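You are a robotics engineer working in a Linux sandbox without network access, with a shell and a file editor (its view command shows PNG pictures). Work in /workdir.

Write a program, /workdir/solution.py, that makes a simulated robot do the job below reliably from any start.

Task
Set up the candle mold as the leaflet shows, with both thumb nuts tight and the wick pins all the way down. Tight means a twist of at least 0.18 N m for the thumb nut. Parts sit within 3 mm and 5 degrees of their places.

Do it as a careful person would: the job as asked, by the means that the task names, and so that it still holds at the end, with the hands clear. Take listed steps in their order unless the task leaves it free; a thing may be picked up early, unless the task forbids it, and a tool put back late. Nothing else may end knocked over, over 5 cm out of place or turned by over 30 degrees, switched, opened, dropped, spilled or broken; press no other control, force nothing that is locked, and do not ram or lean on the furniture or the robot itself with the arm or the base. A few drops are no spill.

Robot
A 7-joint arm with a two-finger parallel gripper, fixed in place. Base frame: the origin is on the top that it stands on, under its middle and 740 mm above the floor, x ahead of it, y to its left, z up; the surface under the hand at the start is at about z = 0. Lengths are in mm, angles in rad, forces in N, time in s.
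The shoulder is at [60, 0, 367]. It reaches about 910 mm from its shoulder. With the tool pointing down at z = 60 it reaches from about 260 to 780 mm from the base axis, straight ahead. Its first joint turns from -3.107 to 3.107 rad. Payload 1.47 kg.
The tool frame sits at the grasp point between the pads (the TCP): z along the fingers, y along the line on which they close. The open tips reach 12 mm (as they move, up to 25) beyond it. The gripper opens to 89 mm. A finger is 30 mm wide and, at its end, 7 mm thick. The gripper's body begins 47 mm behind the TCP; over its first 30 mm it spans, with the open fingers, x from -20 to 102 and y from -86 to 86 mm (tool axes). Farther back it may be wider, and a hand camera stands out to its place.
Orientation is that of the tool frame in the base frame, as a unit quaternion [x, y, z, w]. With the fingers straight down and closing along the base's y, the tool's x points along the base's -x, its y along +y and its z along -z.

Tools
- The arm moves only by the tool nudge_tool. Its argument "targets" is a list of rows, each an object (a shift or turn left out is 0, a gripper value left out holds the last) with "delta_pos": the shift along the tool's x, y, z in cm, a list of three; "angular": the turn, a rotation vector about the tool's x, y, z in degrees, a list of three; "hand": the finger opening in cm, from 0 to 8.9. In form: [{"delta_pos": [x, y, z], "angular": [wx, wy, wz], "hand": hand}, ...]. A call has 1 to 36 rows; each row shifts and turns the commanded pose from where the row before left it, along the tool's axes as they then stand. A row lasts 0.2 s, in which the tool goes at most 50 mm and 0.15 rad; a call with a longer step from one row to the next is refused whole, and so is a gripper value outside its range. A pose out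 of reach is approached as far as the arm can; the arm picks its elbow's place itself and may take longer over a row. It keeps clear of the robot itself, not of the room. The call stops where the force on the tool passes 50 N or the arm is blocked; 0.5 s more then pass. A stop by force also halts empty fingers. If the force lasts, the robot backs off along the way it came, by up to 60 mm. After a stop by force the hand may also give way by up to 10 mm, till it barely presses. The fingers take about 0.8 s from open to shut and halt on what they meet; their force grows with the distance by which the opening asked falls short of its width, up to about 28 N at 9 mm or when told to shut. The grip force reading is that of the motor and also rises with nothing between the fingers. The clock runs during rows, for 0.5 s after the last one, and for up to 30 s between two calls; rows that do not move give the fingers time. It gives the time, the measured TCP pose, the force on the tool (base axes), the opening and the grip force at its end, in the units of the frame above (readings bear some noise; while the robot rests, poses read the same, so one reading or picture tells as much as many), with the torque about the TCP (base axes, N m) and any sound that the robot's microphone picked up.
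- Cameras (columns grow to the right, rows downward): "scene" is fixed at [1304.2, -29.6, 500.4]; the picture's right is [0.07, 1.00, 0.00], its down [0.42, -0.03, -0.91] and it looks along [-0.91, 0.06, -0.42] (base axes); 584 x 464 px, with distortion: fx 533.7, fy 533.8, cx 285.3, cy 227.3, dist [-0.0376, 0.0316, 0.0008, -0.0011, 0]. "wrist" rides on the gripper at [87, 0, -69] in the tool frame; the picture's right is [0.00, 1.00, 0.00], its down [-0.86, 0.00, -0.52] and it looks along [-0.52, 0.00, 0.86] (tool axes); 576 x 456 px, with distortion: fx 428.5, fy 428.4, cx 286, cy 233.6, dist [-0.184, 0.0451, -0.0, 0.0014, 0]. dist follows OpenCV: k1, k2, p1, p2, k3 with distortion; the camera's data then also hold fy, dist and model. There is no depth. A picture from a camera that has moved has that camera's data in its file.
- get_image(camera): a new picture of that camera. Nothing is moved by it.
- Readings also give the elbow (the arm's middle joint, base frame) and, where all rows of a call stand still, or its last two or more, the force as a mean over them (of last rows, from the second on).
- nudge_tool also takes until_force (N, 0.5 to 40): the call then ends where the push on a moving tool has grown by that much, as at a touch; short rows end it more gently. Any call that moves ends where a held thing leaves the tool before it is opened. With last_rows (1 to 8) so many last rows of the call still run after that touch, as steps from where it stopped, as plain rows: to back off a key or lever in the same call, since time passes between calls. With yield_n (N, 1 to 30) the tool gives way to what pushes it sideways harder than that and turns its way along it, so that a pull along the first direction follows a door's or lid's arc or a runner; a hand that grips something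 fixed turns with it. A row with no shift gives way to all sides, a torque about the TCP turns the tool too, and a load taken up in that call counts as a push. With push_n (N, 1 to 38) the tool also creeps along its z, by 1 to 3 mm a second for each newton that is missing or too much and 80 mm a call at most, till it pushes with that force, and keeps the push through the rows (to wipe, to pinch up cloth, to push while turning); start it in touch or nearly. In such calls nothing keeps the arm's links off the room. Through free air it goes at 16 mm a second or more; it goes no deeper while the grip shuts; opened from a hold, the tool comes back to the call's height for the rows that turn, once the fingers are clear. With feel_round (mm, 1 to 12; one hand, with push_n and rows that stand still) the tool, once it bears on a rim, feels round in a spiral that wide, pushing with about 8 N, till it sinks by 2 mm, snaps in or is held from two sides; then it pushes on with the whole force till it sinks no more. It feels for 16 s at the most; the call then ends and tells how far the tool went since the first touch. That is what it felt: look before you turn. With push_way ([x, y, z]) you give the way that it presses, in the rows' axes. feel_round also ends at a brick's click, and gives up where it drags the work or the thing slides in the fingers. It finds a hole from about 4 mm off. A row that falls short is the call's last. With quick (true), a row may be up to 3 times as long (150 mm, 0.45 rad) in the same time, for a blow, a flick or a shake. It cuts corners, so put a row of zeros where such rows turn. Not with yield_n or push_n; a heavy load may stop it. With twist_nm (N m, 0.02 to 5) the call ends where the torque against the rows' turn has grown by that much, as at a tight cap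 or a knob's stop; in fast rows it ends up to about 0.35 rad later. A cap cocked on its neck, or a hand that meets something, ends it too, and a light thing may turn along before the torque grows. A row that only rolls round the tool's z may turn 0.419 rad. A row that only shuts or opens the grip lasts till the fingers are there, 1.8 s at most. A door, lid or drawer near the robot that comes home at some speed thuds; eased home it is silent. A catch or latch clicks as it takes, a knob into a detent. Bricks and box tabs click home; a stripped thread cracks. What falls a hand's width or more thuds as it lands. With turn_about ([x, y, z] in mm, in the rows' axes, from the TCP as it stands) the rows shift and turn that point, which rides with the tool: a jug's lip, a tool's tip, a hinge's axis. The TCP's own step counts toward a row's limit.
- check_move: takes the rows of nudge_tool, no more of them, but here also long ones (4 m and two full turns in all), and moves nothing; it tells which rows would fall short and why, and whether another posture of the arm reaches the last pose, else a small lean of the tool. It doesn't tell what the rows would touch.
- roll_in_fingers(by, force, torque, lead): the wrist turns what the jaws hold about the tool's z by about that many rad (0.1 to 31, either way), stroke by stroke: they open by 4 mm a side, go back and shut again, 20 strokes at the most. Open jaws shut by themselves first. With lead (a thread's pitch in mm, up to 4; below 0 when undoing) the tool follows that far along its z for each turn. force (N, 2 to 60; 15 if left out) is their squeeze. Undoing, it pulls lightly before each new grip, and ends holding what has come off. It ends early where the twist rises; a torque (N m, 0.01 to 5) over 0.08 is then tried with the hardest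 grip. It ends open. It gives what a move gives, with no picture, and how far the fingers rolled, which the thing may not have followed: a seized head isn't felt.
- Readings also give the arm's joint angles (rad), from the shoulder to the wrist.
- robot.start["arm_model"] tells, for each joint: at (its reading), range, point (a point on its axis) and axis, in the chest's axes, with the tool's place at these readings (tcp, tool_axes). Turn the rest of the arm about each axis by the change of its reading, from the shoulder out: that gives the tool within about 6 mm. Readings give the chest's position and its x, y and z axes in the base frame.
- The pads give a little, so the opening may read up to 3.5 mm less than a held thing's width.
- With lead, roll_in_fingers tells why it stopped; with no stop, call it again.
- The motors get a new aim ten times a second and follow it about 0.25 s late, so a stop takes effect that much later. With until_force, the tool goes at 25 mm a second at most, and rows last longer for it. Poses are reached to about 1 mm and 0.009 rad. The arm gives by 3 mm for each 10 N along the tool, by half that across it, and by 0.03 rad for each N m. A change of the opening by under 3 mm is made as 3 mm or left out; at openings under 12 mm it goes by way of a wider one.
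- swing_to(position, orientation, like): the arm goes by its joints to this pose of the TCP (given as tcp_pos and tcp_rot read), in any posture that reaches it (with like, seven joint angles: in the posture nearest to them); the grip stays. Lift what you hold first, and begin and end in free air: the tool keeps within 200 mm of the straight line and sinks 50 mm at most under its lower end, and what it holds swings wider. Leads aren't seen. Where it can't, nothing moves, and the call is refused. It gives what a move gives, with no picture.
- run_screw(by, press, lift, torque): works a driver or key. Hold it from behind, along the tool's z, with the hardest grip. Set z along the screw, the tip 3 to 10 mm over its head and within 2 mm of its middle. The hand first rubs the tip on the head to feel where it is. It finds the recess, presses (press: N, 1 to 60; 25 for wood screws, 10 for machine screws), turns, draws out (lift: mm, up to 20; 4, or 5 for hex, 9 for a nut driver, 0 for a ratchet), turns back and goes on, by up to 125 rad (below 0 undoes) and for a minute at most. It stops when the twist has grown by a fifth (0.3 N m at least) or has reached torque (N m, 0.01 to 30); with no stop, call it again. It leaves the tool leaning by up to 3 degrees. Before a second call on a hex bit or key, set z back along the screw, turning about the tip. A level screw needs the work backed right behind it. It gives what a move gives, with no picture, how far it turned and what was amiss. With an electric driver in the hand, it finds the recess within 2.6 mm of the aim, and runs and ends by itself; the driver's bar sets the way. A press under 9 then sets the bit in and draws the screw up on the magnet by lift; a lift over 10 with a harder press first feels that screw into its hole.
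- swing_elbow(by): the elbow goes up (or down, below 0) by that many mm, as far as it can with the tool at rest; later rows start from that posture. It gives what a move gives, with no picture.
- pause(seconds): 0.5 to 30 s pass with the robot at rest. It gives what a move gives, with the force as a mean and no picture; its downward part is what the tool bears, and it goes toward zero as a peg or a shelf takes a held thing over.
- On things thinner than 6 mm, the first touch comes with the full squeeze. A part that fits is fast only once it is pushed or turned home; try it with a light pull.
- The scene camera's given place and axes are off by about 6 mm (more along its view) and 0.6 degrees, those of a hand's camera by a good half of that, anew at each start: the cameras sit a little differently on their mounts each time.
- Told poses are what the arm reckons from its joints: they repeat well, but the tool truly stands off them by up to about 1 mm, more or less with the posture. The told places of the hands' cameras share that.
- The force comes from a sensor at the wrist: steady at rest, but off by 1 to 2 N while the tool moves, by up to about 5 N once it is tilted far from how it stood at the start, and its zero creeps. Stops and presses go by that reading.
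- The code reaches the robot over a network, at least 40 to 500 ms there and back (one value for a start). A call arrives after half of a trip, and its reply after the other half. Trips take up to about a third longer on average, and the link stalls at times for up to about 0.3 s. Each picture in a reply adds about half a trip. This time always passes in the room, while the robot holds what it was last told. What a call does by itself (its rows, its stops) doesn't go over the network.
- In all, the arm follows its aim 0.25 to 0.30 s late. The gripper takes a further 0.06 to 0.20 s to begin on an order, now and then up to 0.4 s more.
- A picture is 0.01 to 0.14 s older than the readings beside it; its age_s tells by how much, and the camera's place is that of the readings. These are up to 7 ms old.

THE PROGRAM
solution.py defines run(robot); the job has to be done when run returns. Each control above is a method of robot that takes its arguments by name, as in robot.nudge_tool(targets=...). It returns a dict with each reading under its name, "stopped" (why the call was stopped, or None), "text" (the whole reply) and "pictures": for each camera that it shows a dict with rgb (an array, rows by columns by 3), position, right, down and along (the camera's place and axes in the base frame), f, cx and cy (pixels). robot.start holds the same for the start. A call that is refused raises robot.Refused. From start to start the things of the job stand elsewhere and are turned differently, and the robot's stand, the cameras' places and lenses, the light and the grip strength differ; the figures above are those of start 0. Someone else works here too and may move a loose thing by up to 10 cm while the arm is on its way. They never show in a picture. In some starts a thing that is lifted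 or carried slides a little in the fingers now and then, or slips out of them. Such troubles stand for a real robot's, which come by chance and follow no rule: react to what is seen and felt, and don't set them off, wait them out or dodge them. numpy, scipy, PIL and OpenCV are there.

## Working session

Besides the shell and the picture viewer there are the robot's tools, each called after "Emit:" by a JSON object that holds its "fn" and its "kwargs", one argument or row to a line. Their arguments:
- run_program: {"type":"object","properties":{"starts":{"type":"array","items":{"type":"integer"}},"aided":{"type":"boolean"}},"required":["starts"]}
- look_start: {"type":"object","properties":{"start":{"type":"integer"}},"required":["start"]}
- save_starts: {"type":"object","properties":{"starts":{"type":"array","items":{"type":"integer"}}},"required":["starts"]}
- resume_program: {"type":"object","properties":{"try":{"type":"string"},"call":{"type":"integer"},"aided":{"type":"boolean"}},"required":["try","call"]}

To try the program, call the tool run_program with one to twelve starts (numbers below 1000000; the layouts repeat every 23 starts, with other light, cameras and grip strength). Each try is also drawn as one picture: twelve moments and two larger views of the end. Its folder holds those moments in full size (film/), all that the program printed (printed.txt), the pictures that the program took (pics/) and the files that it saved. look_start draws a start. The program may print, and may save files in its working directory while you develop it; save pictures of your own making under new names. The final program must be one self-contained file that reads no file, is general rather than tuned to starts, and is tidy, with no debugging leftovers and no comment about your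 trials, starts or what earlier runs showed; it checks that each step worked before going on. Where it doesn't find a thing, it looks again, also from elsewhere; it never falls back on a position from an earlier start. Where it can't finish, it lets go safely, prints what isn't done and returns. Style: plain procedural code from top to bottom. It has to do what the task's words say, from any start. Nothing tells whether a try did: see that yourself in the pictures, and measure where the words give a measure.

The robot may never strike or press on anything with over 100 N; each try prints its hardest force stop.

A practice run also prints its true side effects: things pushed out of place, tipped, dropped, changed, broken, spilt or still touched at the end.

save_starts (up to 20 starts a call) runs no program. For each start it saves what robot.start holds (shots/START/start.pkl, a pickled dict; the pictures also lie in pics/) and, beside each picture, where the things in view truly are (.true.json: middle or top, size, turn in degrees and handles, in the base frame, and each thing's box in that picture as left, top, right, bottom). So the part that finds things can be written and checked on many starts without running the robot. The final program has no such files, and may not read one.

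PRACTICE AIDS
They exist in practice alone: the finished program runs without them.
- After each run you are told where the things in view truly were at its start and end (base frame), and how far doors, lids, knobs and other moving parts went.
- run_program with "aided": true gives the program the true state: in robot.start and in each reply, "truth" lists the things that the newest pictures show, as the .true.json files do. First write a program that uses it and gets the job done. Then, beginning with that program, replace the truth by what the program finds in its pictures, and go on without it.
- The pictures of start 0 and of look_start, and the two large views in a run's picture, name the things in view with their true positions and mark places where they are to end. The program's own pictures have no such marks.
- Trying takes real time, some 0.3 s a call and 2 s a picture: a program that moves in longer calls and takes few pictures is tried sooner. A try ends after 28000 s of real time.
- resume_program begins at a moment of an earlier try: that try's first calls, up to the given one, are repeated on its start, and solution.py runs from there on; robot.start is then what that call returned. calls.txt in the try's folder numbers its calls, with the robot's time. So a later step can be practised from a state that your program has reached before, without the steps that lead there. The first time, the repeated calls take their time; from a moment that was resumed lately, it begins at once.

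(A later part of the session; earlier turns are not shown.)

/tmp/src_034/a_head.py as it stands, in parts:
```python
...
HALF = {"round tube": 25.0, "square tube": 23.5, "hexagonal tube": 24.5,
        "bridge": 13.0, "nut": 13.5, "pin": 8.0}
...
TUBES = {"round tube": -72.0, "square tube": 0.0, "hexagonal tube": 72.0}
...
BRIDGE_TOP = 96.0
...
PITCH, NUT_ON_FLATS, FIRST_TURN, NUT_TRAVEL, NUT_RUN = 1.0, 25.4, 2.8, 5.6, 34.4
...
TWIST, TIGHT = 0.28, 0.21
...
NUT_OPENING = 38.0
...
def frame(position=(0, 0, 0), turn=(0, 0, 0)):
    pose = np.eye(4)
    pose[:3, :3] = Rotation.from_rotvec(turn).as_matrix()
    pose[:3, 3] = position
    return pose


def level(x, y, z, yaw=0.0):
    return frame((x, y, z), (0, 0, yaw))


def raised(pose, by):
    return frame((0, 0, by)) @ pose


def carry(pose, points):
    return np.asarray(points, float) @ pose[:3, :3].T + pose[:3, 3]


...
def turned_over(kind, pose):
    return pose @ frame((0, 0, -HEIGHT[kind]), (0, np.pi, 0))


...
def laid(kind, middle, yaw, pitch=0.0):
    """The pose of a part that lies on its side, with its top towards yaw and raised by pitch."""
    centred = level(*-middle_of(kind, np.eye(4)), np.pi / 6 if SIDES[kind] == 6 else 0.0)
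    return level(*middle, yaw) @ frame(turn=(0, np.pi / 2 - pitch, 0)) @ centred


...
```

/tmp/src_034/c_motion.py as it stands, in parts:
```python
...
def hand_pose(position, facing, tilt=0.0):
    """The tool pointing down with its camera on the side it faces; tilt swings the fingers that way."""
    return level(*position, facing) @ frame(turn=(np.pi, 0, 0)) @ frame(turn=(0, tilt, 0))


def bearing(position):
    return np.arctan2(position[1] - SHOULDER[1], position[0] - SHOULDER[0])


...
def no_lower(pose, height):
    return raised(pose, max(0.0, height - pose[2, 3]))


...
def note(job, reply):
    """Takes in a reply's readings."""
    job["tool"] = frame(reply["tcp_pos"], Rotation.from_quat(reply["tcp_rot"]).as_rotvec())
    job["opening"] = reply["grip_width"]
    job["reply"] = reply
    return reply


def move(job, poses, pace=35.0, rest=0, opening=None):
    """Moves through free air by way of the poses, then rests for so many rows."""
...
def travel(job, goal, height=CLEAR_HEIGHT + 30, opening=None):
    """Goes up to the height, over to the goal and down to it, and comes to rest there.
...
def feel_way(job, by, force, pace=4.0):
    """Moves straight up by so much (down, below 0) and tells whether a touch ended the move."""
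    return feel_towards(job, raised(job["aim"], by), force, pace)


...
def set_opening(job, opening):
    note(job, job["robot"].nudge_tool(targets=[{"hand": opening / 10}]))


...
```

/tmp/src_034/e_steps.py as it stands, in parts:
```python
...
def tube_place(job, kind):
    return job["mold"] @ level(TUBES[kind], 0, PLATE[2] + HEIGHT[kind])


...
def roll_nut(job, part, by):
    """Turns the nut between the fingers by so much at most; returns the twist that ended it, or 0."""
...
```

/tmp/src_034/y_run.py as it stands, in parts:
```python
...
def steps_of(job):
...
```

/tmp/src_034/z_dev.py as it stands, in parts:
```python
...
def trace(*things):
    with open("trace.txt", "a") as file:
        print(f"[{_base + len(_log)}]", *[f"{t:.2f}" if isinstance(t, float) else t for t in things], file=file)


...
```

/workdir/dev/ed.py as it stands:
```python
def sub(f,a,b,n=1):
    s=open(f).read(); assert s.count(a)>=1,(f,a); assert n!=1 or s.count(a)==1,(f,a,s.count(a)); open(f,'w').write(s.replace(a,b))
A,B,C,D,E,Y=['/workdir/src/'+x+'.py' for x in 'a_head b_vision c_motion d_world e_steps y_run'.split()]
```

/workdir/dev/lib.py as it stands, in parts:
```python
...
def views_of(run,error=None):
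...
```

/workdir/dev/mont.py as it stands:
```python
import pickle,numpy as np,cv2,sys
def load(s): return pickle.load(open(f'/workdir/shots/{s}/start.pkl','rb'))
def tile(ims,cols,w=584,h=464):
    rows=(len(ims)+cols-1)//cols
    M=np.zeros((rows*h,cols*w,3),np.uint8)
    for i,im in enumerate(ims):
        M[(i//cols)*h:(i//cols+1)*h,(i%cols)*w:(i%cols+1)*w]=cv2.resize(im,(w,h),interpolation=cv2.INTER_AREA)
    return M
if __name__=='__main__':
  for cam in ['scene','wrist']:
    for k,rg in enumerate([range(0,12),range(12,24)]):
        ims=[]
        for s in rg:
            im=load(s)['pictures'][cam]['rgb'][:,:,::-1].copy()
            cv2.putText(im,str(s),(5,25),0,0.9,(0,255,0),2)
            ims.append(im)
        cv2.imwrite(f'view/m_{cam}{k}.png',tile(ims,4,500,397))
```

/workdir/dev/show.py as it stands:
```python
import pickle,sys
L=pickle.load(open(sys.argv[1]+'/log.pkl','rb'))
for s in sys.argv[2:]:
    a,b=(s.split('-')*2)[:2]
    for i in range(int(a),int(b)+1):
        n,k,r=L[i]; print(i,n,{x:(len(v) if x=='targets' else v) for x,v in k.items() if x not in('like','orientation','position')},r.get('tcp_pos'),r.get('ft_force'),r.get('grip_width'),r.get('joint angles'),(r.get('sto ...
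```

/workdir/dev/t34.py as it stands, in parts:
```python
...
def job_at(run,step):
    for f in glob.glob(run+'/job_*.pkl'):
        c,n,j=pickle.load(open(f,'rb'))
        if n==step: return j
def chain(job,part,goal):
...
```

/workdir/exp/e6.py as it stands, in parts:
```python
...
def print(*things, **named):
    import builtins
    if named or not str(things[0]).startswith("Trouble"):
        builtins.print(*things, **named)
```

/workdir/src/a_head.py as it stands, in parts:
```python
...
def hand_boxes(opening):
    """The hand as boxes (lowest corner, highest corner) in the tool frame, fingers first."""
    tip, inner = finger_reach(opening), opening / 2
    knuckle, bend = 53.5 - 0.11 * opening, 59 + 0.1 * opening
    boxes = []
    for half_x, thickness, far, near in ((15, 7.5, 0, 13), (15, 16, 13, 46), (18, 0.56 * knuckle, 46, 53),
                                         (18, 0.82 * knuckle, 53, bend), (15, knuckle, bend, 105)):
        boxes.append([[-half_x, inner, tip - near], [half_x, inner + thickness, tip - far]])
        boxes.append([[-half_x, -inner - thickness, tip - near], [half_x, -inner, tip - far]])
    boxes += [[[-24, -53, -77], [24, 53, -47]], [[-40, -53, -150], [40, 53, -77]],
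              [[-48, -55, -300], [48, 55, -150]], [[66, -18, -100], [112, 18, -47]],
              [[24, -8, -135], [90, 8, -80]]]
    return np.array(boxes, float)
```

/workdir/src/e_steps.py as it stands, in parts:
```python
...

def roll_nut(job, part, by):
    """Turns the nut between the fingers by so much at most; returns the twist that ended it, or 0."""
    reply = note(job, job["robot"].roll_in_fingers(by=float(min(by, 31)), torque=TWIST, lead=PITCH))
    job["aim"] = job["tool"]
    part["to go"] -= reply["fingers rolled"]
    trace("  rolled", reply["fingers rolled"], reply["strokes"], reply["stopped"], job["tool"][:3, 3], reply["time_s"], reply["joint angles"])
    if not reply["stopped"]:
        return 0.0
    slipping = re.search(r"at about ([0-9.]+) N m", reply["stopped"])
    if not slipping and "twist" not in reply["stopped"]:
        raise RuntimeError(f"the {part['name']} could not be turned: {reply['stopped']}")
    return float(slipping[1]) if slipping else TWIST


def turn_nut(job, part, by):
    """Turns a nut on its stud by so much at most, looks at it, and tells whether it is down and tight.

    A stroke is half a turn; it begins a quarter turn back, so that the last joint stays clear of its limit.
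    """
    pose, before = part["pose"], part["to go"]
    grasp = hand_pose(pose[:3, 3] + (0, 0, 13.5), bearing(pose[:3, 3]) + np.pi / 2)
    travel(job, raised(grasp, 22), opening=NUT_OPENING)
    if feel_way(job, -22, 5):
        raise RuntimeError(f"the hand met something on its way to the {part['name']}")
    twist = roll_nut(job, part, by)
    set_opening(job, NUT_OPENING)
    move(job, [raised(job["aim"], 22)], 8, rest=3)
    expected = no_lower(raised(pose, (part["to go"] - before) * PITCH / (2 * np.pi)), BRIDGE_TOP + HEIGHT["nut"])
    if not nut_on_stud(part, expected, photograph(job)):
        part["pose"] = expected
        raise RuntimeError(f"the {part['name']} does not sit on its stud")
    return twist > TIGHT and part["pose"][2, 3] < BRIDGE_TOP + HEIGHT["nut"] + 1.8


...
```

```bash
cd /workdir && grep -n "rolled\|arc" runs/034_start150/trace.txt | cut -c1-200; grep -c "arc" runs/034*/trace.txt; n=$(grep "rolled" runs/034_start150/trace.txt | sed -n 3p | sed 's/\[\([0-9]*\)\].*/\1/'); python3 dev/show.py runs/034_start150 $((n-2))-$((n+12)) | cut -c1-250; python3 dev/show.py runs/034_start146 221-226;  python3 - <<'E'
import pickle,glob
for run in sorted(glob.glob('/workdir/runs/034*')):
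    L=pickle.load(open(run+'/log.pkl','rb'))
    for i,(n,a,r) in enumerate(L):
        if n.startswith('refused'): print(run[-3:],i,n,r['text'][:150])
        for l in r.get('text','').splitlines():
            if 'sound' in l or 'crack' in l or 'heard' in l: print(run[-3:],i,n,l)
E
```

```text
83:[197]   rolled 20.42 7 None [293.1 575.2 127.5] 389.20 [1.494, 0.789, -0.389, 1.553, 0.353, 0.86, 2.943]
85:[205]   rolled 7.98 4 None [293.  574.9 125.3] 431.80 [1.185, 0.752, 0.0, 1.557, 0.0, 0.833, 0.136]
87:[213]   rolled 20.59 7 None [293.3 324.2 128.4] 506.80 [1.709, 0.232, -0.726, 2.503, 0.351, 0.487, 3.058]
89:[218]   arc -0.00 -2.96 to 0.00 -1.57 399.19 337.07
90:[222]   rolled 11.31 5 None [292.6 325.1 126.7] 568.00 [1.311, 0.185, -0.342, 2.512, 0.129, 0.452, 2.173]
92:[230]   rolled 7.23 4 the twist at the wrist rose to the torque asked for [293.1 574.7 124.6] 609.20 [1.501, 0.803, -0.4, 1.541, 0.367, 0.876, 1.852]
94:[238]   rolled 3.72 3 the twist at the wrist rose to the torque asked for [292.9 324.8 124.9] 639.30 [1.176, 0.185, -0.215, 2.51, 0.079, 0.452, 1.257]
96:[246]   rolled 0.77 2 the twist at the wrist rose to the torque asked for [293.7 574.8 124.2] 665.10 [1.073, 0.759, 0.14, 1.555, -0.131, 0.834, -1.759]
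98:[254]   rolled 0.79 2 the twist at the wrist rose to the torque asked for [292.7 324.7 124.4] 689.00 [0.782, 0.185, 0.157, 2.508, -0.066, 0.454, -1.627]
runs/034_start142/trace.txt:0
runs/034_start143/trace.txt:0
runs/034_start144/trace.txt:0
runs/034_start145/trace.txt:0
runs/034_start146/trace.txt:0
runs/034_start147/trace.txt:0
runs/034_start148/trace.txt:0
runs/034_start149/trace.txt:0
runs/034_start150/trace.txt:1
runs/034_start151/trace.txt:0
runs/034_start152/trace.txt:0
runs/034_start157/trace.txt:0
211 nudge_tool {'targets': 6, 'until_force': 5} [292.1, 324.5, 129.9] [0.1, 0.3, 0.4] 38.4 [0.895, 0.164, 0.052, 2.512, -0.014, 0.466, -1.559]  
212 roll_in_fingers {'by': 31.0, 'torque': 0.28, 'lead': 1.0} [293.3, 324.2, 128.4] [0.3, 0.2, 0.4] 40.4 [1.709, 0.232, -0.726, 2.503, 0.351, 0.487, 3.058]  
213 nudge_tool {'targets': 1} [293.3, 324.2, 128.3] [0.3, 0.3, 0.4] 37.2 [1.709, 0.232, -0.724, 2.503, 0.351, 0.487, 3.058]  
214 nudge_tool {'targets': 6} [292.6, 324.7, 150.2] [0.3, 0.3, 0.3] 37.2 [1.981, 0.202, -1.004, 2.498, 0.342, 0.557, 3.067]  
215 get_image {'camera': 'wrist'} None None None None  
216 nudge_tool {'targets': 2} [293.4, 324.0, 215.6] [0.8, 0.2, 0.2] 37.2 [2.712, 0.302, -1.775, 2.45, 0.431, 0.796, 2.991]  
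217 refused swing_to {} None None None None  it found no way there; nothing moved
218 nudge_tool {'targets': 12} [292.8, 324.8, 215.4] [0.2, 0.1, 0.5] 37.2 [2.625, 0.457, -1.702, 2.429, 0.613, 0.871, 3.058]  
219 nudge_tool {'targets': 6} [292.8, 324.7, 148.2] [0.2, 0.2, 0.0] 37.2 [2.307, 0.497, -1.314, 2.456, 0.789, 0.71, 2.948]  
220 nudge_tool {'targets': 6, 'until_force': 5} [292.7, 324.6, 126.7] [0.1, 0.0, 0.5] 37.2 [2.208, 0.529, -1.194, 2.45, 0.862, 0.668, 2.899]  
221 roll_in_fingers {'by': 11.305, 'torque': 0.28, 'lead': 1.0} [292.6, 325.1, 126.7] [0.1, -0.2, 0.2] 40.4 [1.311, 0.185, -0.342, 2.512, 0.129, 0.452, 2.173]  
222 nudge_tool {'targets': 1} [292.6, 325.1, 126.6] [0.2, -0.1, 0.1] 37.6 [1.311, 0.185, -0.342, 2.512, 0.129, 0.452, 2.173]  
223 nudge_tool {'targets': 6} [292.3, 325.0, 148.5] [0.0, -0.1, 0.2] 37.6 [1.321, 0.115, -0.36, 2.51, 0.072, 0.518, 2.217]  
224 get_image {'camera': 'wrist'} None None None None  
225 nudge_tool {'targets': 1} [292.5, 325.0, 165.7] [1.0, 0.0, -0.3] 37.6 [1.321, 0.065, -0.367, 2.503, 0.031, 0.572, 2.244]  
221 check_move {'targets': 23} None None None None  
222 get_image {'camera': 'wrist'} None None None None  
223 nudge_tool {'targets': 2} [340.2, 154.3, 163.8] [0.0, 0.1, 0.6] 37.2 [0.45, -0.175, 0.058, 2.777, 0.014, 0.536, 0.63]  
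224 nudge_tool {'targets': 34, 'until_force': 5} [340.0, 154.6, 29.5] [-0.1, 0.0, 1.3] 37.2 [0.487, 0.394, 0.0, 2.733, -0.08, 0.014, 0.702] stopped in row 34: the force on the tool changed by as much  
225 nudge_tool {'targets': 1} [339.6, 154.4, 29.5] [-0.1, 0.2, 1.2] 49.2 [0.485, 0.393, 0.0, 2.733, -0.08, 0.014, 0.702]  
226 nudge_tool {'targets': 10} [339.4, 153.9, 165.1] [-0.1, -0.1, 0.6] 49.2 [0.438, -0.182, 0.072, 2.779, 0.021, 0.543, 0.625]  
150 217 refused swing_to it found no way there; nothing moved
```

```bash
cd /workdir && python3 dev/show.py runs/034_start146 231-250 | grep until | cut -c1-200; cat > /tmp/v3.py <<'E'
exec(open('/workdir/dev/lib.py').read())
V=views_of('runs/034_start146')
ims=[cv2.imread(v['file']) for v in V if v['call'] in (222,230,254)]
cv2.imwrite('view/a.png',np.hstack(ims))
L=pickle.load(open('runs/034_start146/log.pkl','rb'))
print(L[224][2]['text'])
E
python3 /tmp/v3.py; grep -n "met something" runs/0[23]*/trace.txt | cut -c1-140 | tail -20
```

```text
232 nudge_tool {'targets': 34, 'until_force': 5} [340.1, 154.1, 29.4] [0.0, 0.2, 1.4] 37.2 [0.497, 0.393, 0.0, 2.733, -0.03, 0.014, 0.136] stopped in row 34: the force on the tool changed by as much  
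240 nudge_tool {'targets': 34, 'until_force': 5} [340.3, 154.1, 29.6] [-0.1, 0.4, 1.2] 37.7 [0.48, 0.394, 0.003, 2.731, -0.084, 0.017, 0.436] stopped in row 34: the force on the tool changed by as muc
248 nudge_tool {'targets': 34, 'until_force': 5} [348.1, 151.4, 27.7] [0.0, 0.3, 0.7] 37.9 [0.464, 0.408, 0.005, 2.712, -0.061, 0.023, 0.923]  
time_s: 356.2
tcp_pos: [340.0, 154.6, 29.5]
tcp_rot: [0.998, -0.068, 0.001, 0.0]
ft_force: [-0.1, 0.0, 1.3]
ft_torque: [-0.02, 0.01, 0.0]
grip_width: 37.2
gripper_force: 0.1
joint angles: [0.487, 0.394, 0.0, 2.733, -0.08, 0.014, 0.702]
elbow: [202.1, 75.1, 617.0]
joints allow a turn about the tool's z of: [3.316, -4.712]
chest position: [-0.0, -0.1, 366.9]
chest axes: [[1.0, 0.0, 0.0], [0.0, 1.0, 0.0], [0.0, 0.0, 1.0]]
stopped in row 34: the force on the tool changed by as much as was asked; the commanded pose now lies on the row's line, as far along as the tool got
runs/021_start0/trace.txt:41:[91] !! the hand met something on its way to the round tube
runs/021_start3/trace.txt:222:[602] !! the hand met something on its way to the third pin
runs/023_start100/trace.txt:26:[57] !! the hand met something on its way to the square tube
runs/024_start5/trace.txt:71:[185] !! the hand met something on its way to the second nut
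runs/024_start5/trace.txt:83:[220] !! the hand met something on its way to the second nut
runs/025_start12/trace.txt:95:[292] !! the hand met something on its way to the hexagonal tube
runs/026_start111/trace.txt:26:[56] !! the hand met something on its way to the square tube
runs/026_start117/trace.txt:57:[125] !! the hand met something on its way to the bridge
runs/029_start125/trace.txt:17:[35] !! the hand met something on its way to the round tube
runs/030_start6/trace.txt:49:[105] !! the hand met something on its way to the bridge
runs/031_start130/trace.txt:24:[55] !! the hand met something on its way to the round tube
runs/031_start138/trace.txt:49:[104] !! the hand met something on its way to the bridge
runs/034_start146/trace.txt:92:[225] !! the hand met something on its way to the second nut
runs/034_start146/trace.txt:96:[233] !! the hand met something on its way to the second nut
runs/034_start146/trace.txt:100:[241] !! the hand met something on its way to the second nut
```

View /workdir/view/a.png

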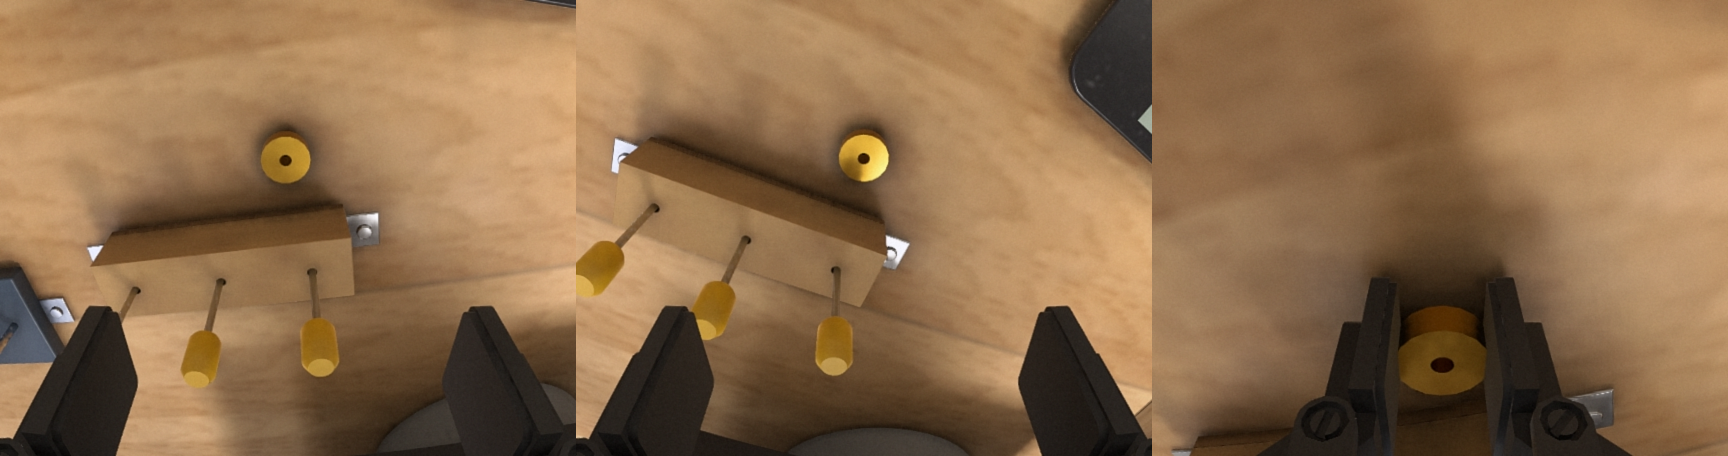

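```bash
cd /workdir && ls dev; python3 dev/show.py runs/024_start5 183-186 | cut -c1-200; python3 dev/show.py runs/024_start5 218-221 | cut -c1-200;  sed -n 64,85p runs/024_start5/trace.txt | cut -c1-160; python3 - <<'E'
import pickle,glob,numpy as np
exec(open('/workdir/dev/lib.py').read())
# all descents to a part: distance of the tool axis to standing pins while the body is at or below their tops
rows=[]
for run in sorted(glob.glob('runs/02[3-9]*')+glob.glob('runs/03[0-4]*')):
    fs=sorted(glob.glob(run+'/job_*.pkl'),key=lambda f:int(f.split('_')[-1][:-4]))
    if not fs or not os.path.exists(run+'/log.pkl'): continue
    call,_,job=pickle.load(open(fs[0],'rb'))
    if len(job.get('block',[]))<3: continue
    L=pickle.load(open(run+'/log.pkl','rb'))
    end=[int(f.split('_')[-1][:-4]) for f in fs]; end=end[8] if len(end)>8 else end[-1]
    for i,(n,a,r) in enumerate(L[:end]):
        if n=='nudge_tool' and 'until_force' in a and r['tcp_pos'][2]<45:
            T=frame(r['tcp_pos'],Rotation.from_quat(r['tcp_rot']).as_rotvec())
            for h in job['block']:
                p=carry(np.linalg.inv(T),h[:3,3])
                if np.hypot(*p[:2])<72 and p[2]<-60: rows.append((round(np.hypot(*p[:2]),1),run[5:],i,p.round(1).tolist(),bool(r['stopped'])))
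for r in sorted(rows)[:30]: print(r)
E
```

```text
ba0.py
ba1.py
base.py
cal0.npy
calls.py
cam.py
ed.py
lat.py
lib.py
m2.py
m3.py
maps.py
mont.py
sag.py
sheet.py
show.py
stand.py
t1.py
t10.py
t11.py
t12.py
t13.py
t14.py
t15.py
t16.py
t17.py
t18.py
t19.py
t2.py
t20.py
t21.py
t22.py
t23.py
t24.py
t25.py
t26.py
t27.py
t28.py
t29.py
t3.py
t30.py
t31.py
t32.py
t33.py
t34.py
t4.py
t5.py
t6.py
t7.py
t8.py
t9.py
tab.py
tt.py
zoom.py
183 nudge_tool {'targets': 2} [378.8, 147.2, 163.5] [-0.2, -0.7, 0.4] 37.2 [0.417, -0.073, 0.016, 2.669, 0.005, 0.543, -0.152]  
184 nudge_tool {'targets': 34, 'until_force': 5} [379.6, 147.4, 29.6] [-0.6, -0.7, 0.4] 37.2 [0.421, 0.431, 0.005, 2.627, -0.021, 0.082, -0.133] stopped in row 34: the force on the tool changed by as 
185 nudge_tool {'targets': 1} [379.6, 147.4, 29.7] [-0.3, -0.7, 0.4] 49.2 [0.421, 0.431, 0.005, 2.628, -0.021, 0.082, -0.133]  
186 nudge_tool {'targets': 10} [379.1, 147.3, 165.9] [-0.4, -0.7, 0.2] 49.2 [0.4, -0.08, 0.033, 2.669, 0.007, 0.552, -0.154]  
218 nudge_tool {'targets': 1} [107.6, 353.9, 176.4] [-1.0, -1.3, 0.3] 37.2 [1.932, 0.459, 0.017, 2.192, -0.829, 1.475, 2.752]  
219 nudge_tool {'targets': 35, 'until_force': 5} [108.0, 354.3, 158.0] [-0.7, -1.6, 0.2] 37.2 [1.927, 0.508, 0.017, 2.178, -0.838, 1.449, 2.779] stopped in row 6: the arm was blocked (arm near the rob
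220 nudge_tool {'targets': 1} [108.1, 354.3, 158.0] [-0.7, -1.5, 0.2] 49.2 [1.927, 0.51, 0.017, 2.178, -0.838, 1.449, 2.779]  
221 nudge_tool {'targets': 1} [108.1, 354.0, 166.3] [-0.7, -1.5, 0.4] 49.2 [1.927, 0.485, 0.019, 2.187, -0.834, 1.461, 2.766]  
[155] ## dropped second nut 8 24 [([377.0, 146.0, 8.0], 180), ([293.0, 475.0, 109.0], 0)]
[155] !! test drop
[160]   nut at [0.58 0.78] -11.62 0.27
[173]   found second nut [378.93 147.46] 3.25
[173]   plan second nut 0.60 tilt -0.00 0.00 at [ 0.    0.   12.32] rolls -0.15 -0.02
[176]   check every row is in reach
[183]   seen [ 0.15 -0.39 -0.  ] [ 0. -0.  0.]
[185] !! the hand met something on its way to the second nut
[187]   plan second nut 1.80 tilt -0.00 0.00 at [ 0.    0.   12.32] rolls 0.11 -0.02
[190]   check every row is in reach
[197]   seen [-0.03 -0.25  0.  ] [-0. -0. -0.]
[201]   regrip 26.80 0.31
[205]   gripped 26.40 moved [ -2.57  -0.51 -14.74] fit 0.78
[211]   put down True 0.46 tilt 0.01 roll 0.08 at [123.79 349.59   0.  ] [ 0. -0. -1.] [1.3, 0.452, 0.042, 2.601, -0.236, 0.086, 0.262]
[214]   plan second nut inf
[214]   plan second nut inf
[214]   plan second nut 3.95 tilt 1.15 -0.42 at [-16.58   0.   -25.14] rolls 1.70 0.60
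[215]   arc 0.00 0.08 to 1.15 1.70 357.07 388.76
[218]   check every row is in reach
[220] !! the hand met something on its way to the second nut
[225]   nut at [ 0. -0.] 5.60 0.00
[238]   found second nut [124.5  352.29] -1.59
(np.float64(56.1), '029_start123', 285, [-53.8, 15.8, -81.7], True)
(np.float64(56.2), '034_start146', 224, [-53.6, 16.7, -81.6], True)
(np.float64(56.2), '034_start146', 232, [-54.7, -13.0, -81.7], True)
(np.float64(56.6), '034_start146', 240, [-56.6, 1.5, -81.4], True)
(np.float64(58.1), '023_start100', 324, [-57.5, 7.8, -81.7], True)
(np.float64(61.9), '024_start5', 198, [-55.5, 27.3, -83.8], False)
(np.float64(62.2), '024_start5', 184, [-61.0, 12.3, -81.4], True)
(np.float64(63.4), '026_start109', 150, [-58.2, 25.1, -89.1], False)
(np.float64(64.0), '034_start146', 248, [-56.4, 30.1, -83.3], False)
(np.float64(67.0), '034_start143', 148, [-52.6, 41.5, -83.2], False)
(np.float64(67.4), '029_start120', 177, [-53.0, 41.7, -83.4], False)
```

```bash
cd /workdir && cat > /tmp/p5.py <<'E'
exec(open('/workdir/dev/ed.py').read())
sub(A,'''    boxes += [[[-24, -53, -77], [24, 53, -47]], [[-40, -53, -150], [40, 53, -77]],
              [[-48, -55, -300], [48, 55, -150]], [[66, -18, -100], [112, 18, -47]],
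              [[24, -8, -135], [90, 8, -80]]]
''','''    boxes += [[[-24, -53, -77], [24, 53, -47]], [[-40, -55, -300], [40, 55, -77]], [[-55, -30, -300], [55, 30, -81]],
              [[66, -18, -100], [112, 18, -47]], [[24, -8, -135], [90, 8, -80]]]
''')
s=open(E).read()
a=s.index('def roll_nut'); b=s.index('    expected = no_lower(raised(pose, (part["to go"]')
s=s[:a]+'''def roll_nut(job, part, by):
    """Turns the nut between the fingers by so much at most; returns the twist that ended it, or 0.

    The open hand then turns back, since with the last joint at its limit the elbow would stray towards the mast.
    """
    reply = note(job, job["robot"].roll_in_fingers(by=float(min(by, 31)), torque=TWIST, lead=PITCH))
    job["aim"] = job["tool"]
    part["to go"] -= reply["fingers rolled"]
    trace("  rolled", reply["fingers rolled"], reply["strokes"], reply["stopped"], job["tool"][:3, 3], reply["time_s"], reply["joint angles"])
    set_opening(job, NUT_OPENING)
    move(job, [job["aim"] @ level(0, 0, 0, -max(0, reply["joint angles"][6]))], rest=1)
    if not reply["stopped"]:
        return 0.0
    slipping = re.search(r"at about ([0-9.]+) N m", reply["stopped"])
    if not slipping and "twist" not in reply["stopped"]:
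        raise RuntimeError(f"the {part['name']} could not be turned: {reply['stopped']}")
    return float(slipping[1]) if slipping else TWIST


def turn_nut(job, part, by):
    """Turns a nut on its stud by so much at most, looks at it, and tells whether it is down and tight."""
    pose, before = part["pose"], part["to go"]
    grasp = hand_pose(pose[:3, 3] + (0, 0, 13.5), bearing(pose[:3, 3]) + np.pi / 2)
    travel(job, raised(grasp, 22), opening=NUT_OPENING)
    if feel_way(job, -22, 5):
        raise RuntimeError(f"the hand met something on its way to the {part['name']}")
    twist = roll_nut(job, part, by)
    move(job, [raised(job["aim"], 22)], 8, rest=3)
'''+s[b:]
open(E,'w').write(s)
E
for t in 27 28 29 30 31 32 33; do echo "--- t$t"; head -12 dev/t$t.py | cut -c1-160; done; cat dev/t34.py
```

```text
--- t27
from lib import *
import collections
D=collections.defaultdict(list)
for s in range(23):
    T=json.load(open(f'shots/{s}/pics/000_scene.true.json'))['things']
    pins=[t for t in T if t['name']=='wick pin']
    if len(pins)<3: print(s,'pins',len(pins)); continue
    c=np.mean([t['centre'] for t in pins],axis=0); m=level(c[0],c[1],0,np.radians(pins[0]['yaw']))@level(-299.3,-41,0)
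    print(s,m[:2,3].round(),round(pins[0]['yaw']),[(t['name'],carry(np.linalg.inv(m),t['centre']).round().tolist(),t.get('size')) for t in T if t['name'] not in
rows=[]
for f in sorted(glob.glob('runs/0[12]*/log.pkl')):
    for i,(n,a,r) in enumerate(pickle.load(open(f,'rb'))):
--- t28
from lib import *
import re
n=0
for f in sorted(glob.glob('runs/01[89]*/log.pkl')+glob.glob('runs/02*/log.pkl')):
    L=pickle.load(open(f,'rb')); n+=1
    tr=open(f.replace('log.pkl','trace.txt')).read().splitlines()
    for i,(nm,a,r) in enumerate(L[:1000]):
        if 'held thing left' in (r.get('stopped') or ''):
            plan=[l for l in tr if ' plan ' in l and 'tilt' in l and int(l[1:l.index(']')])<=i][-1].split()[2:4]
            k=max(j for j in range(i) if L[j][0]=='nudge_tool' and L[j][1]['targets']==[{'hand':0.0}])
            print(f[5:-8],i,plan,nm,'z',round(r['tcp_pos'][2]),'moved',round(np.linalg.norm(np.subtract(r['tcp_pos'],L[k][2]['tcp_pos'])[:2])),'dt',round(r['tim
print(n,'runs')
--- t29
from lib import *
M=start(0)['arm_model']
J=[dict(at=a,point=p,axis=x) for a,p,x in zip(M['at'],M['point'],M['axis'])]
def fk(q):
    T=np.eye(4); T[:3,:3]=np.array(M['tool_axes']).T; T[:3,3]=M['tcp']
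    for j,a in reversed(list(zip(J,q))):
        T=frame(j['point'])@frame(turn=np.array(j['axis'])*(a-j['at']))@frame(-np.array(j['point']))@T
    return frame((0,0,367))@T
if __name__=='__main__':
    L=pickle.load(open('runs/025_start12/log.pkl','rb')); last=None
    for i,(n,a,r) in enumerate(L):
        t=[x['centre'] for x in r.get('truth',[]) if x['name'].startswith('round')]
--- t30
from t29 import *
rows=[]
for f in sorted(glob.glob('runs/018*/log.pkl')+glob.glob('runs/02[0345]*/log.pkl')):
    L=pickle.load(open(f,'rb')); q=None
    for i,(n,a,r) in enumerate(L):
        if 'joint angles' not in r: continue
        if n=='swing_to' and q is not None and i>4:
            P=[fk(x) for x in np.linspace(q,r['joint angles'],15)]; z=[p[2,3] for p in P]
            rows.append((min(z[0],z[-1])-min(z),min(z),f[5:-8],i,tilt_of(P[0]),tilt_of(P[-1]),np.arccos(np.clip(P[0][:3,2]@P[-1][:3,2],-1,1)),distance_out(P[0][
        q=r['joint angles']
R=[r for r in rows if max(r[4],r[5])<0.7 and min(r[4],r[5])>-0.5]
print(len(R),np.percentile([r[0] for r in R],[50,90,99,100]))
--- t31
from t29 import *
rows=[]
for f in sorted(glob.glob('runs/018*/log.pkl')+glob.glob('runs/02[0345]*/log.pkl')):
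    L=pickle.load(open(f,'rb')); q=None
    for i,(n,a,r) in enumerate(L):
        if 'joint angles' not in r: continue
        if n=='swing_to' and q is not None and i>4:
            P=[fk(x) for x in np.linspace(q,r['joint angles'],15)]; z=[p[2,3] for p in P]
            rows.append((min(z[0],z[-1])-min(z),min(z),abs(tilt_of(P[0])-tilt_of(P[-1])),np.linalg.norm(P[0][:3,2]-P[-1][:3,2]),abs(q[2]),abs(r['joint angles'][
        q=r['joint angles']
R=np.array(rows); R=R[R[:,1]<230]
print(len(R))
--- t32
from lib import *
seen=set()
for r in sorted(glob.glob('runs/01[89]*')+glob.glob('runs/02*')):
    fs=sorted(glob.glob(r+'/job_*.pkl'),key=lambda f:int(f.split('_')[-1][:-4]))
    if not fs: continue
    c,n,j=pickle.load(open(fs[0],'rb'))
    s=int(r.split('start')[1])%23
    if j.get('leaflet') is None: print(r,'none'); continue
    inv=np.linalg.inv(j['mold']); a,b=carry(inv,np.array(j['leaflet']))[:,:2]
    nuts=[carry(inv,c_)[:2].round() for k,c_,y in truth(s) if k in('nut',)]
    print(s,r[5:],a.round(),b.round(),round(np.linalg.norm(a-b)),'nuts',nuts)
--- t33
from lib import *
import lib
lib.trace=lambda *a:None
for r in sys.argv[1:]:
    V=views_of(r); mold,err=pickle.load(open(r+'/cal.pkl','rb'))
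    names = [*TUBES, "bridge", "first nut", "second nut", "first pin", "second pin", "third pin"]
    parts = [{"name": name, "kind": name if name in SIDES else name.split()[1], "pose": None, "placed": False} for name in names]
    job={"camera error": err, "parts": parts, "held": None, "leaflet": None,"block": [], "barred": [],"mold":mold}
    V=V[:9]
    job['leaflet']=find_leaflet(V,mold)
    b=between(mold,job['leaflet'][0])
    update_parts(job,V,mold[:2,3],480)
"""planner test: parts that have come to rest against something"""
from lib import *
import lib, multiprocessing as mp, collections
lib.trace=lambda *a:None
def job_at(run,step):
    for f in glob.glob(run+'/job_*.pkl'):
        c,n,j=pickle.load(open(f,'rb'))
        if n==step: return j
def chain(job,part,goal):
    kind=part['kind']; log=[]
    for n in range(6):
        plan=plan_grip(job,part,[raised(goal,30*lying(part['pose']))],grips_for(part,True))
        if plan: return log+['ok']
        for places in resting_poses(job,part):
            plan=plan or plan_grip(job,part,places,grips_for(part,False))
        if not plan: return log+(['drag'] if plan_drag(job,part) else ['STUCK'])
        place=plan[2]; part['pose']=turned_over(kind,place) if kind in TUBES and place[2,2]<-.8 else place
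        log.append('L' if lying(place) else 'U' if upright(part['pose']) else 'I')
        if QUICK: return log+['ok']
    return log+['LOOP']
QUICK=True
def solid(job,part):
    mold=job['mold']; P=[('plate',walls(mold,rectangle(*PLATE)))]
    P+=[('block',walls(level(*h[:2,3],0,heading(mold)),rectangle(24,21,BLOCK_TOP))) for h in job['block']]
    b,r=job['leaflet']; P.append(('leaflet',carry(b,np.linspace((-210,0,0),(210,0,0),120))))
    P.append(('stand',walls(np.eye(4),STAND)))
    return [(n,p[p[:,2]<20][:,:2]) for n,p in P]
def setup(a):
    run,step,seed,how=a; rng=np.random.default_rng(seed); job=job_at(run,step)
    if job is None: return None
    st=steps_of(job)[step+1]; part=st[2]; kind=part['kind']
    if part['pose'] is None: return None
    goal=tube_place(job,kind) if kind in TUBES else job['mold']@level(st[-1],0,116.6 if kind=='nut' else 122)
    S=solid(job,part)
    def posed(c,yaw): return laid(kind,(*c,HALF[kind]),yaw) if how=='lie' else turned_over(kind,level(*c,15,yaw)) if how=='inv' else level(*c,HEIGHT[kind],yaw)
    def hit(pose):
        hull=bounds(kind,pose)[:,:2].astype(np.float32); c=hull.mean(0)
        if kind=='pin': hull=cv2.convexHull(carry(pose,[(0,8,0),(0,-8,0),(0,-8,-26),(0,8,-26),(0,0,-105)])[:,:2].astype(np.float32))[:,0]
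        m=between(job['mold'],level(*c,0))[:2,3]
        if (abs(m)<(144,42)).all(): return 'plate'
        if (abs(m-(299,41))<(76,21)).all(): return 'block'
        for n,p in S:
            p=p[np.linalg.norm(p-c,axis=1)<70]
            if any(cv2.pointPolygonTest(hull,(float(q[0]),float(q[1])),True)>-0.5 for q in p): return n
    for _ in range(300):
        u=rng.random()**2; c=part['pose'][:2,3]*(1-u)+goal[:2,3]*u+rng.normal(0,15,2); yaw=rng.uniform(0,6.28); d=rng.uniform(0,6.28); d=np.array([np.cos(d),np.sin(d)])
        if hit(posed(c,yaw)): continue
        for k in range(75):
            what=hit(posed(c+2*d,yaw))
            if what: break
            c=c+2*d
        if what and not any(o is not part and o['pose'] is not None and o['pose'][2,3]<70 and apart(o['pose'],level(*c,0))<HALF[o['kind']]+HALF[kind]+8 for o in job['parts']): break
    else: return None
    part['pose']=posed(c,yaw)
    return job,part,goal,what
def case(a):
    s=setup(a)
    if s is None: return None
    job,part,goal,what=s; pose=part['pose']; t=time.time(); r=chain(job,part,goal); kind=part['kind']
    return ('tube' if kind in TUBES else kind)+' '+a[3],''.join(r),distance_out(pose[:3,3]),time.time()-t,a,between(job['mold'],pose),what,kind
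CASES={'n':((6,'lie'),(7,'lie')),'i':((6,'inv'),(7,'inv')),'u':((6,'up'),(7,'up')),'t':((1,'lie'),(2,'lie'),(3,'lie')),'s':((1,'up'),(2,'up'),(3,'up')),'p':((9,'lie'),(10,'lie'),(11,'lie'))}
if __name__=='__main__':
    runs=sorted(glob.glob('runs/026*'))+sorted(glob.glob('runs/029*'))
    A=[(r,s,k+7*s+100*i,how) for i,r in enumerate(runs) for c in sys.argv[1] for s,how in CASES[c] for k in range(int(sys.argv[2]))]
    R=[r for r in mp.Pool(2).map(case,A) if r]
    for k in sorted({(r[0],r[6]) for r in R}):
        X=[r for r in R if (r[0],r[6])==k]; print(k,len(X),'drag',sum('drag' in r[1] for r in X),'stuck',sum('STUCK' in r[1] for r in X),'max cpu',round(max(r[3] for r in X)))
    pickle.dump(R,open('/tmp/t34.pkl','wb'))
```

```bash
cd /workdir && cat > dev/t39.py <<'E'
from t34 import *
import t34,copy
t34.QUICK=False
def case2(a):
    run,step,how=a; job=job_at(run,step)
    if job is None: return a,None
    st=steps_of(job)[step+1]; part=st[2]; kind=part['kind']
    if part['pose'] is None: return a,None
    goal=tube_place(job,kind) if kind in TUBES else job['mold']@level(0,0,BRIDGE_TOP) if kind=='bridge' else job['mold']@level(st[-1],0,116.6 if kind=='nut' else 122)
    if how=='inv': part['pose']=turned_over(kind,part['pose'])
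    if how=='lie': part['pose']=laid(kind,(*(part['pose'][:2,3] if kind!='pin' else carry(job['mold'],(100,-120,0))[:2]),HALF[kind]),step*1.7+len(run)+int(run[-3:]))
    return a,''.join(chain(job,part,goal))
if __name__=='__main__':
    runs=sorted(glob.glob('runs/031*'))+sorted(glob.glob('runs/034*'))
    A=[(r,s,'up') for r in runs for s in (1,2,3,5,6,7,9,10,11)]+[(r,s,h) for r in runs for s,h in ((6,'inv'),(7,'lie'),(2,'lie'),(10,'lie'))]
    R=dict(mp.Pool(2).map(case2,A))
    pickle.dump(R,open(sys.argv[1],'wb'))
    print(collections.Counter((a[2],r) for a,r in R.items()))
E
time python3 dev/t39.py /tmp/old.pkl; python3 /tmp/p5.py; time python3 dev/t39.py /tmp/new.pkl; python3 -c "
import pickle
a=pickle.load(open('/tmp/old.pkl','rb')); b=pickle.load(open('/tmp/new.pkl','rb'))
for k in a:
    if a[k]!=b[k]: print(k,a[k],b[k])"
```

```text
Counter({('up', 'ok'): 196, ('lie', 'LUok'): 25, ('lie', 'Uok'): 22, ('inv', 'LUok'): 19, ('lie', 'ok'): 15, ('up', 'drag'): 11, ('lie', 'Lok'): 8, ('up', 'Uok'): 6, ('up', None): 3, ('inv', 'ILUok'): 3, ('inv', 'LLUok'): 1, ('lie', 'LLUok'): 1, ('lie', None): 1, ('inv', 'IIIIIILOOP'): 1})
Counter({('up', 'ok'): 193, ('lie', 'LUok'): 26, ('lie', 'Uok'): 20, ('inv', 'LUok'): 18, ('lie', 'ok'): 15, ('up', 'drag'): 12, ('up', 'Uok'): 8, ('lie', 'Lok'): 8, ('up', None): 3, ('inv', 'ILUok'): 3, ('inv', 'LLUok'): 2, ('lie', 'LLUok'): 1, ('lie', 'drag'): 1, ('lie', None): 1, ('inv', 'IIIIIILOOP'): 1})
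('runs/031_start133', 2, 'up') ok drag
('runs/034_start146', 7, 'up') ok Uok
('runs/034_start152', 7, 'up') ok Uok
('runs/031_start133', 2, 'lie') LUok drag
('runs/034_start142', 7, 'lie') Uok LUok
('runs/034_start146', 6, 'inv') LUok LLUok
('runs/034_start152', 7, 'lie') Uok LUok
real	1m15.725s
user	2m18.745s
sys	0m2.728s

real	1m11.621s
user	2m10.906s
sys	0m2.278s
```

```bash
cd /workdir && ls && wc -l src/*.py && cat dev/t39.py && cat /tmp/p5.py
```

```text
__pycache__
build.sh
dev
exp
fallback_final_022.py
pics
runs
shots
solution.py
src
start0
view
  219 src/a_head.py
  430 src/b_vision.py
  180 src/c_motion.py
  398 src/d_world.py
  453 src/e_steps.py
   59 src/y_run.py
   78 src/z_dev.py
 1817 total
from t34 import *
import t34,copy
t34.QUICK=False
def case2(a):
    run,step,how=a; job=job_at(run,step)
    if job is None: return a,None
    st=steps_of(job)[step+1]; part=st[2]; kind=part['kind']
    if part['pose'] is None: return a,None
    goal=tube_place(job,kind) if kind in TUBES else job['mold']@level(0,0,BRIDGE_TOP) if kind=='bridge' else job['mold']@level(st[-1],0,116.6 if kind=='nut' else 122)
    if how=='inv': part['pose']=turned_over(kind,part['pose'])
    if how=='lie': part['pose']=laid(kind,(*(part['pose'][:2,3] if kind!='pin' else carry(job['mold'],(100,-120,0))[:2]),HALF[kind]),step*1.7+len(run)+int(run[-3:]))
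    return a,''.join(chain(job,part,goal))
if __name__=='__main__':
    runs=sorted(glob.glob('runs/031*'))+sorted(glob.glob('runs/034*'))
    A=[(r,s,'up') for r in runs for s in (1,2,3,5,6,7,9,10,11)]+[(r,s,h) for r in runs for s,h in ((6,'inv'),(7,'lie'),(2,'lie'),(10,'lie'))]
    R=dict(mp.Pool(2).map(case2,A))
    pickle.dump(R,open(sys.argv[1],'wb'))
    print(collections.Counter((a[2],r) for a,r in R.items()))
exec(open('/workdir/dev/ed.py').read())
sub(A,'''    boxes += [[[-24, -53, -77], [24, 53, -47]], [[-40, -53, -150], [40, 53, -77]],
              [[-48, -55, -300], [48, 55, -150]], [[66, -18, -100], [112, 18, -47]],
              [[24, -8, -135], [90, 8, -80]]]
''','''    boxes += [[[-24, -53, -77], [24, 53, -47]], [[-40, -55, -300], [40, 55, -77]], [[-55, -30, -300], [55, 30, -81]],
              [[66, -18, -100], [112, 18, -47]], [[24, -8, -135], [90, 8, -80]]]
''')
s=open(E).read()
a=s.index('def roll_nut'); b=s.index('    expected = no_lower(raised(pose, (part["to go"]')
s=s[:a]+'''def roll_nut(job, part, by):
    """Turns the nut between the fingers by so much at most; returns the twist that ended it, or 0.

    The open hand then turns back, since with the last joint at its limit the elbow would stray towards the mast.
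    """
    reply = note(job, job["robot"].roll_in_fingers(by=float(min(by, 31)), torque=TWIST, lead=PITCH))
    job["aim"] = job["tool"]
    part["to go"] -= reply["fingers rolled"]
    trace("  rolled", reply["fingers rolled"], reply["strokes"], reply["stopped"], job["tool"][:3, 3], reply["time_s"], reply["joint angles"])
    set_opening(job, NUT_OPENING)
    move(job, [job["aim"] @ level(0, 0, 0, -max(0, reply["joint angles"][6]))], rest=1)
    if not reply["stopped"]:
        return 0.0
    slipping = re.search(r"at about ([0-9.]+) N m", reply["stopped"])
    if not slipping and "twist" not in reply["stopped"]:
        raise RuntimeError(f"the {part['name']} could not be turned: {reply['stopped']}")
    return float(slipping[1]) if slipping else TWIST


def turn_nut(job, part, by):
    """Turns a nut on its stud by so much at most, looks at it, and tells whether it is down and tight."""
    pose, before = part["pose"], part["to go"]
    grasp = hand_pose(pose[:3, 3] + (0, 0, 13.5), bearing(pose[:3, 3]) + np.pi / 2)
    travel(job, raised(grasp, 22), opening=NUT_OPENING)
    if feel_way(job, -22, 5):
        raise RuntimeError(f"the hand met something on its way to the {part['name']}")
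    twist = roll_nut(job, part, by)
    move(job, [raised(job["aim"], 22)], 8, rest=3)
'''+s[b:]
open(E,'w').write(s)
```

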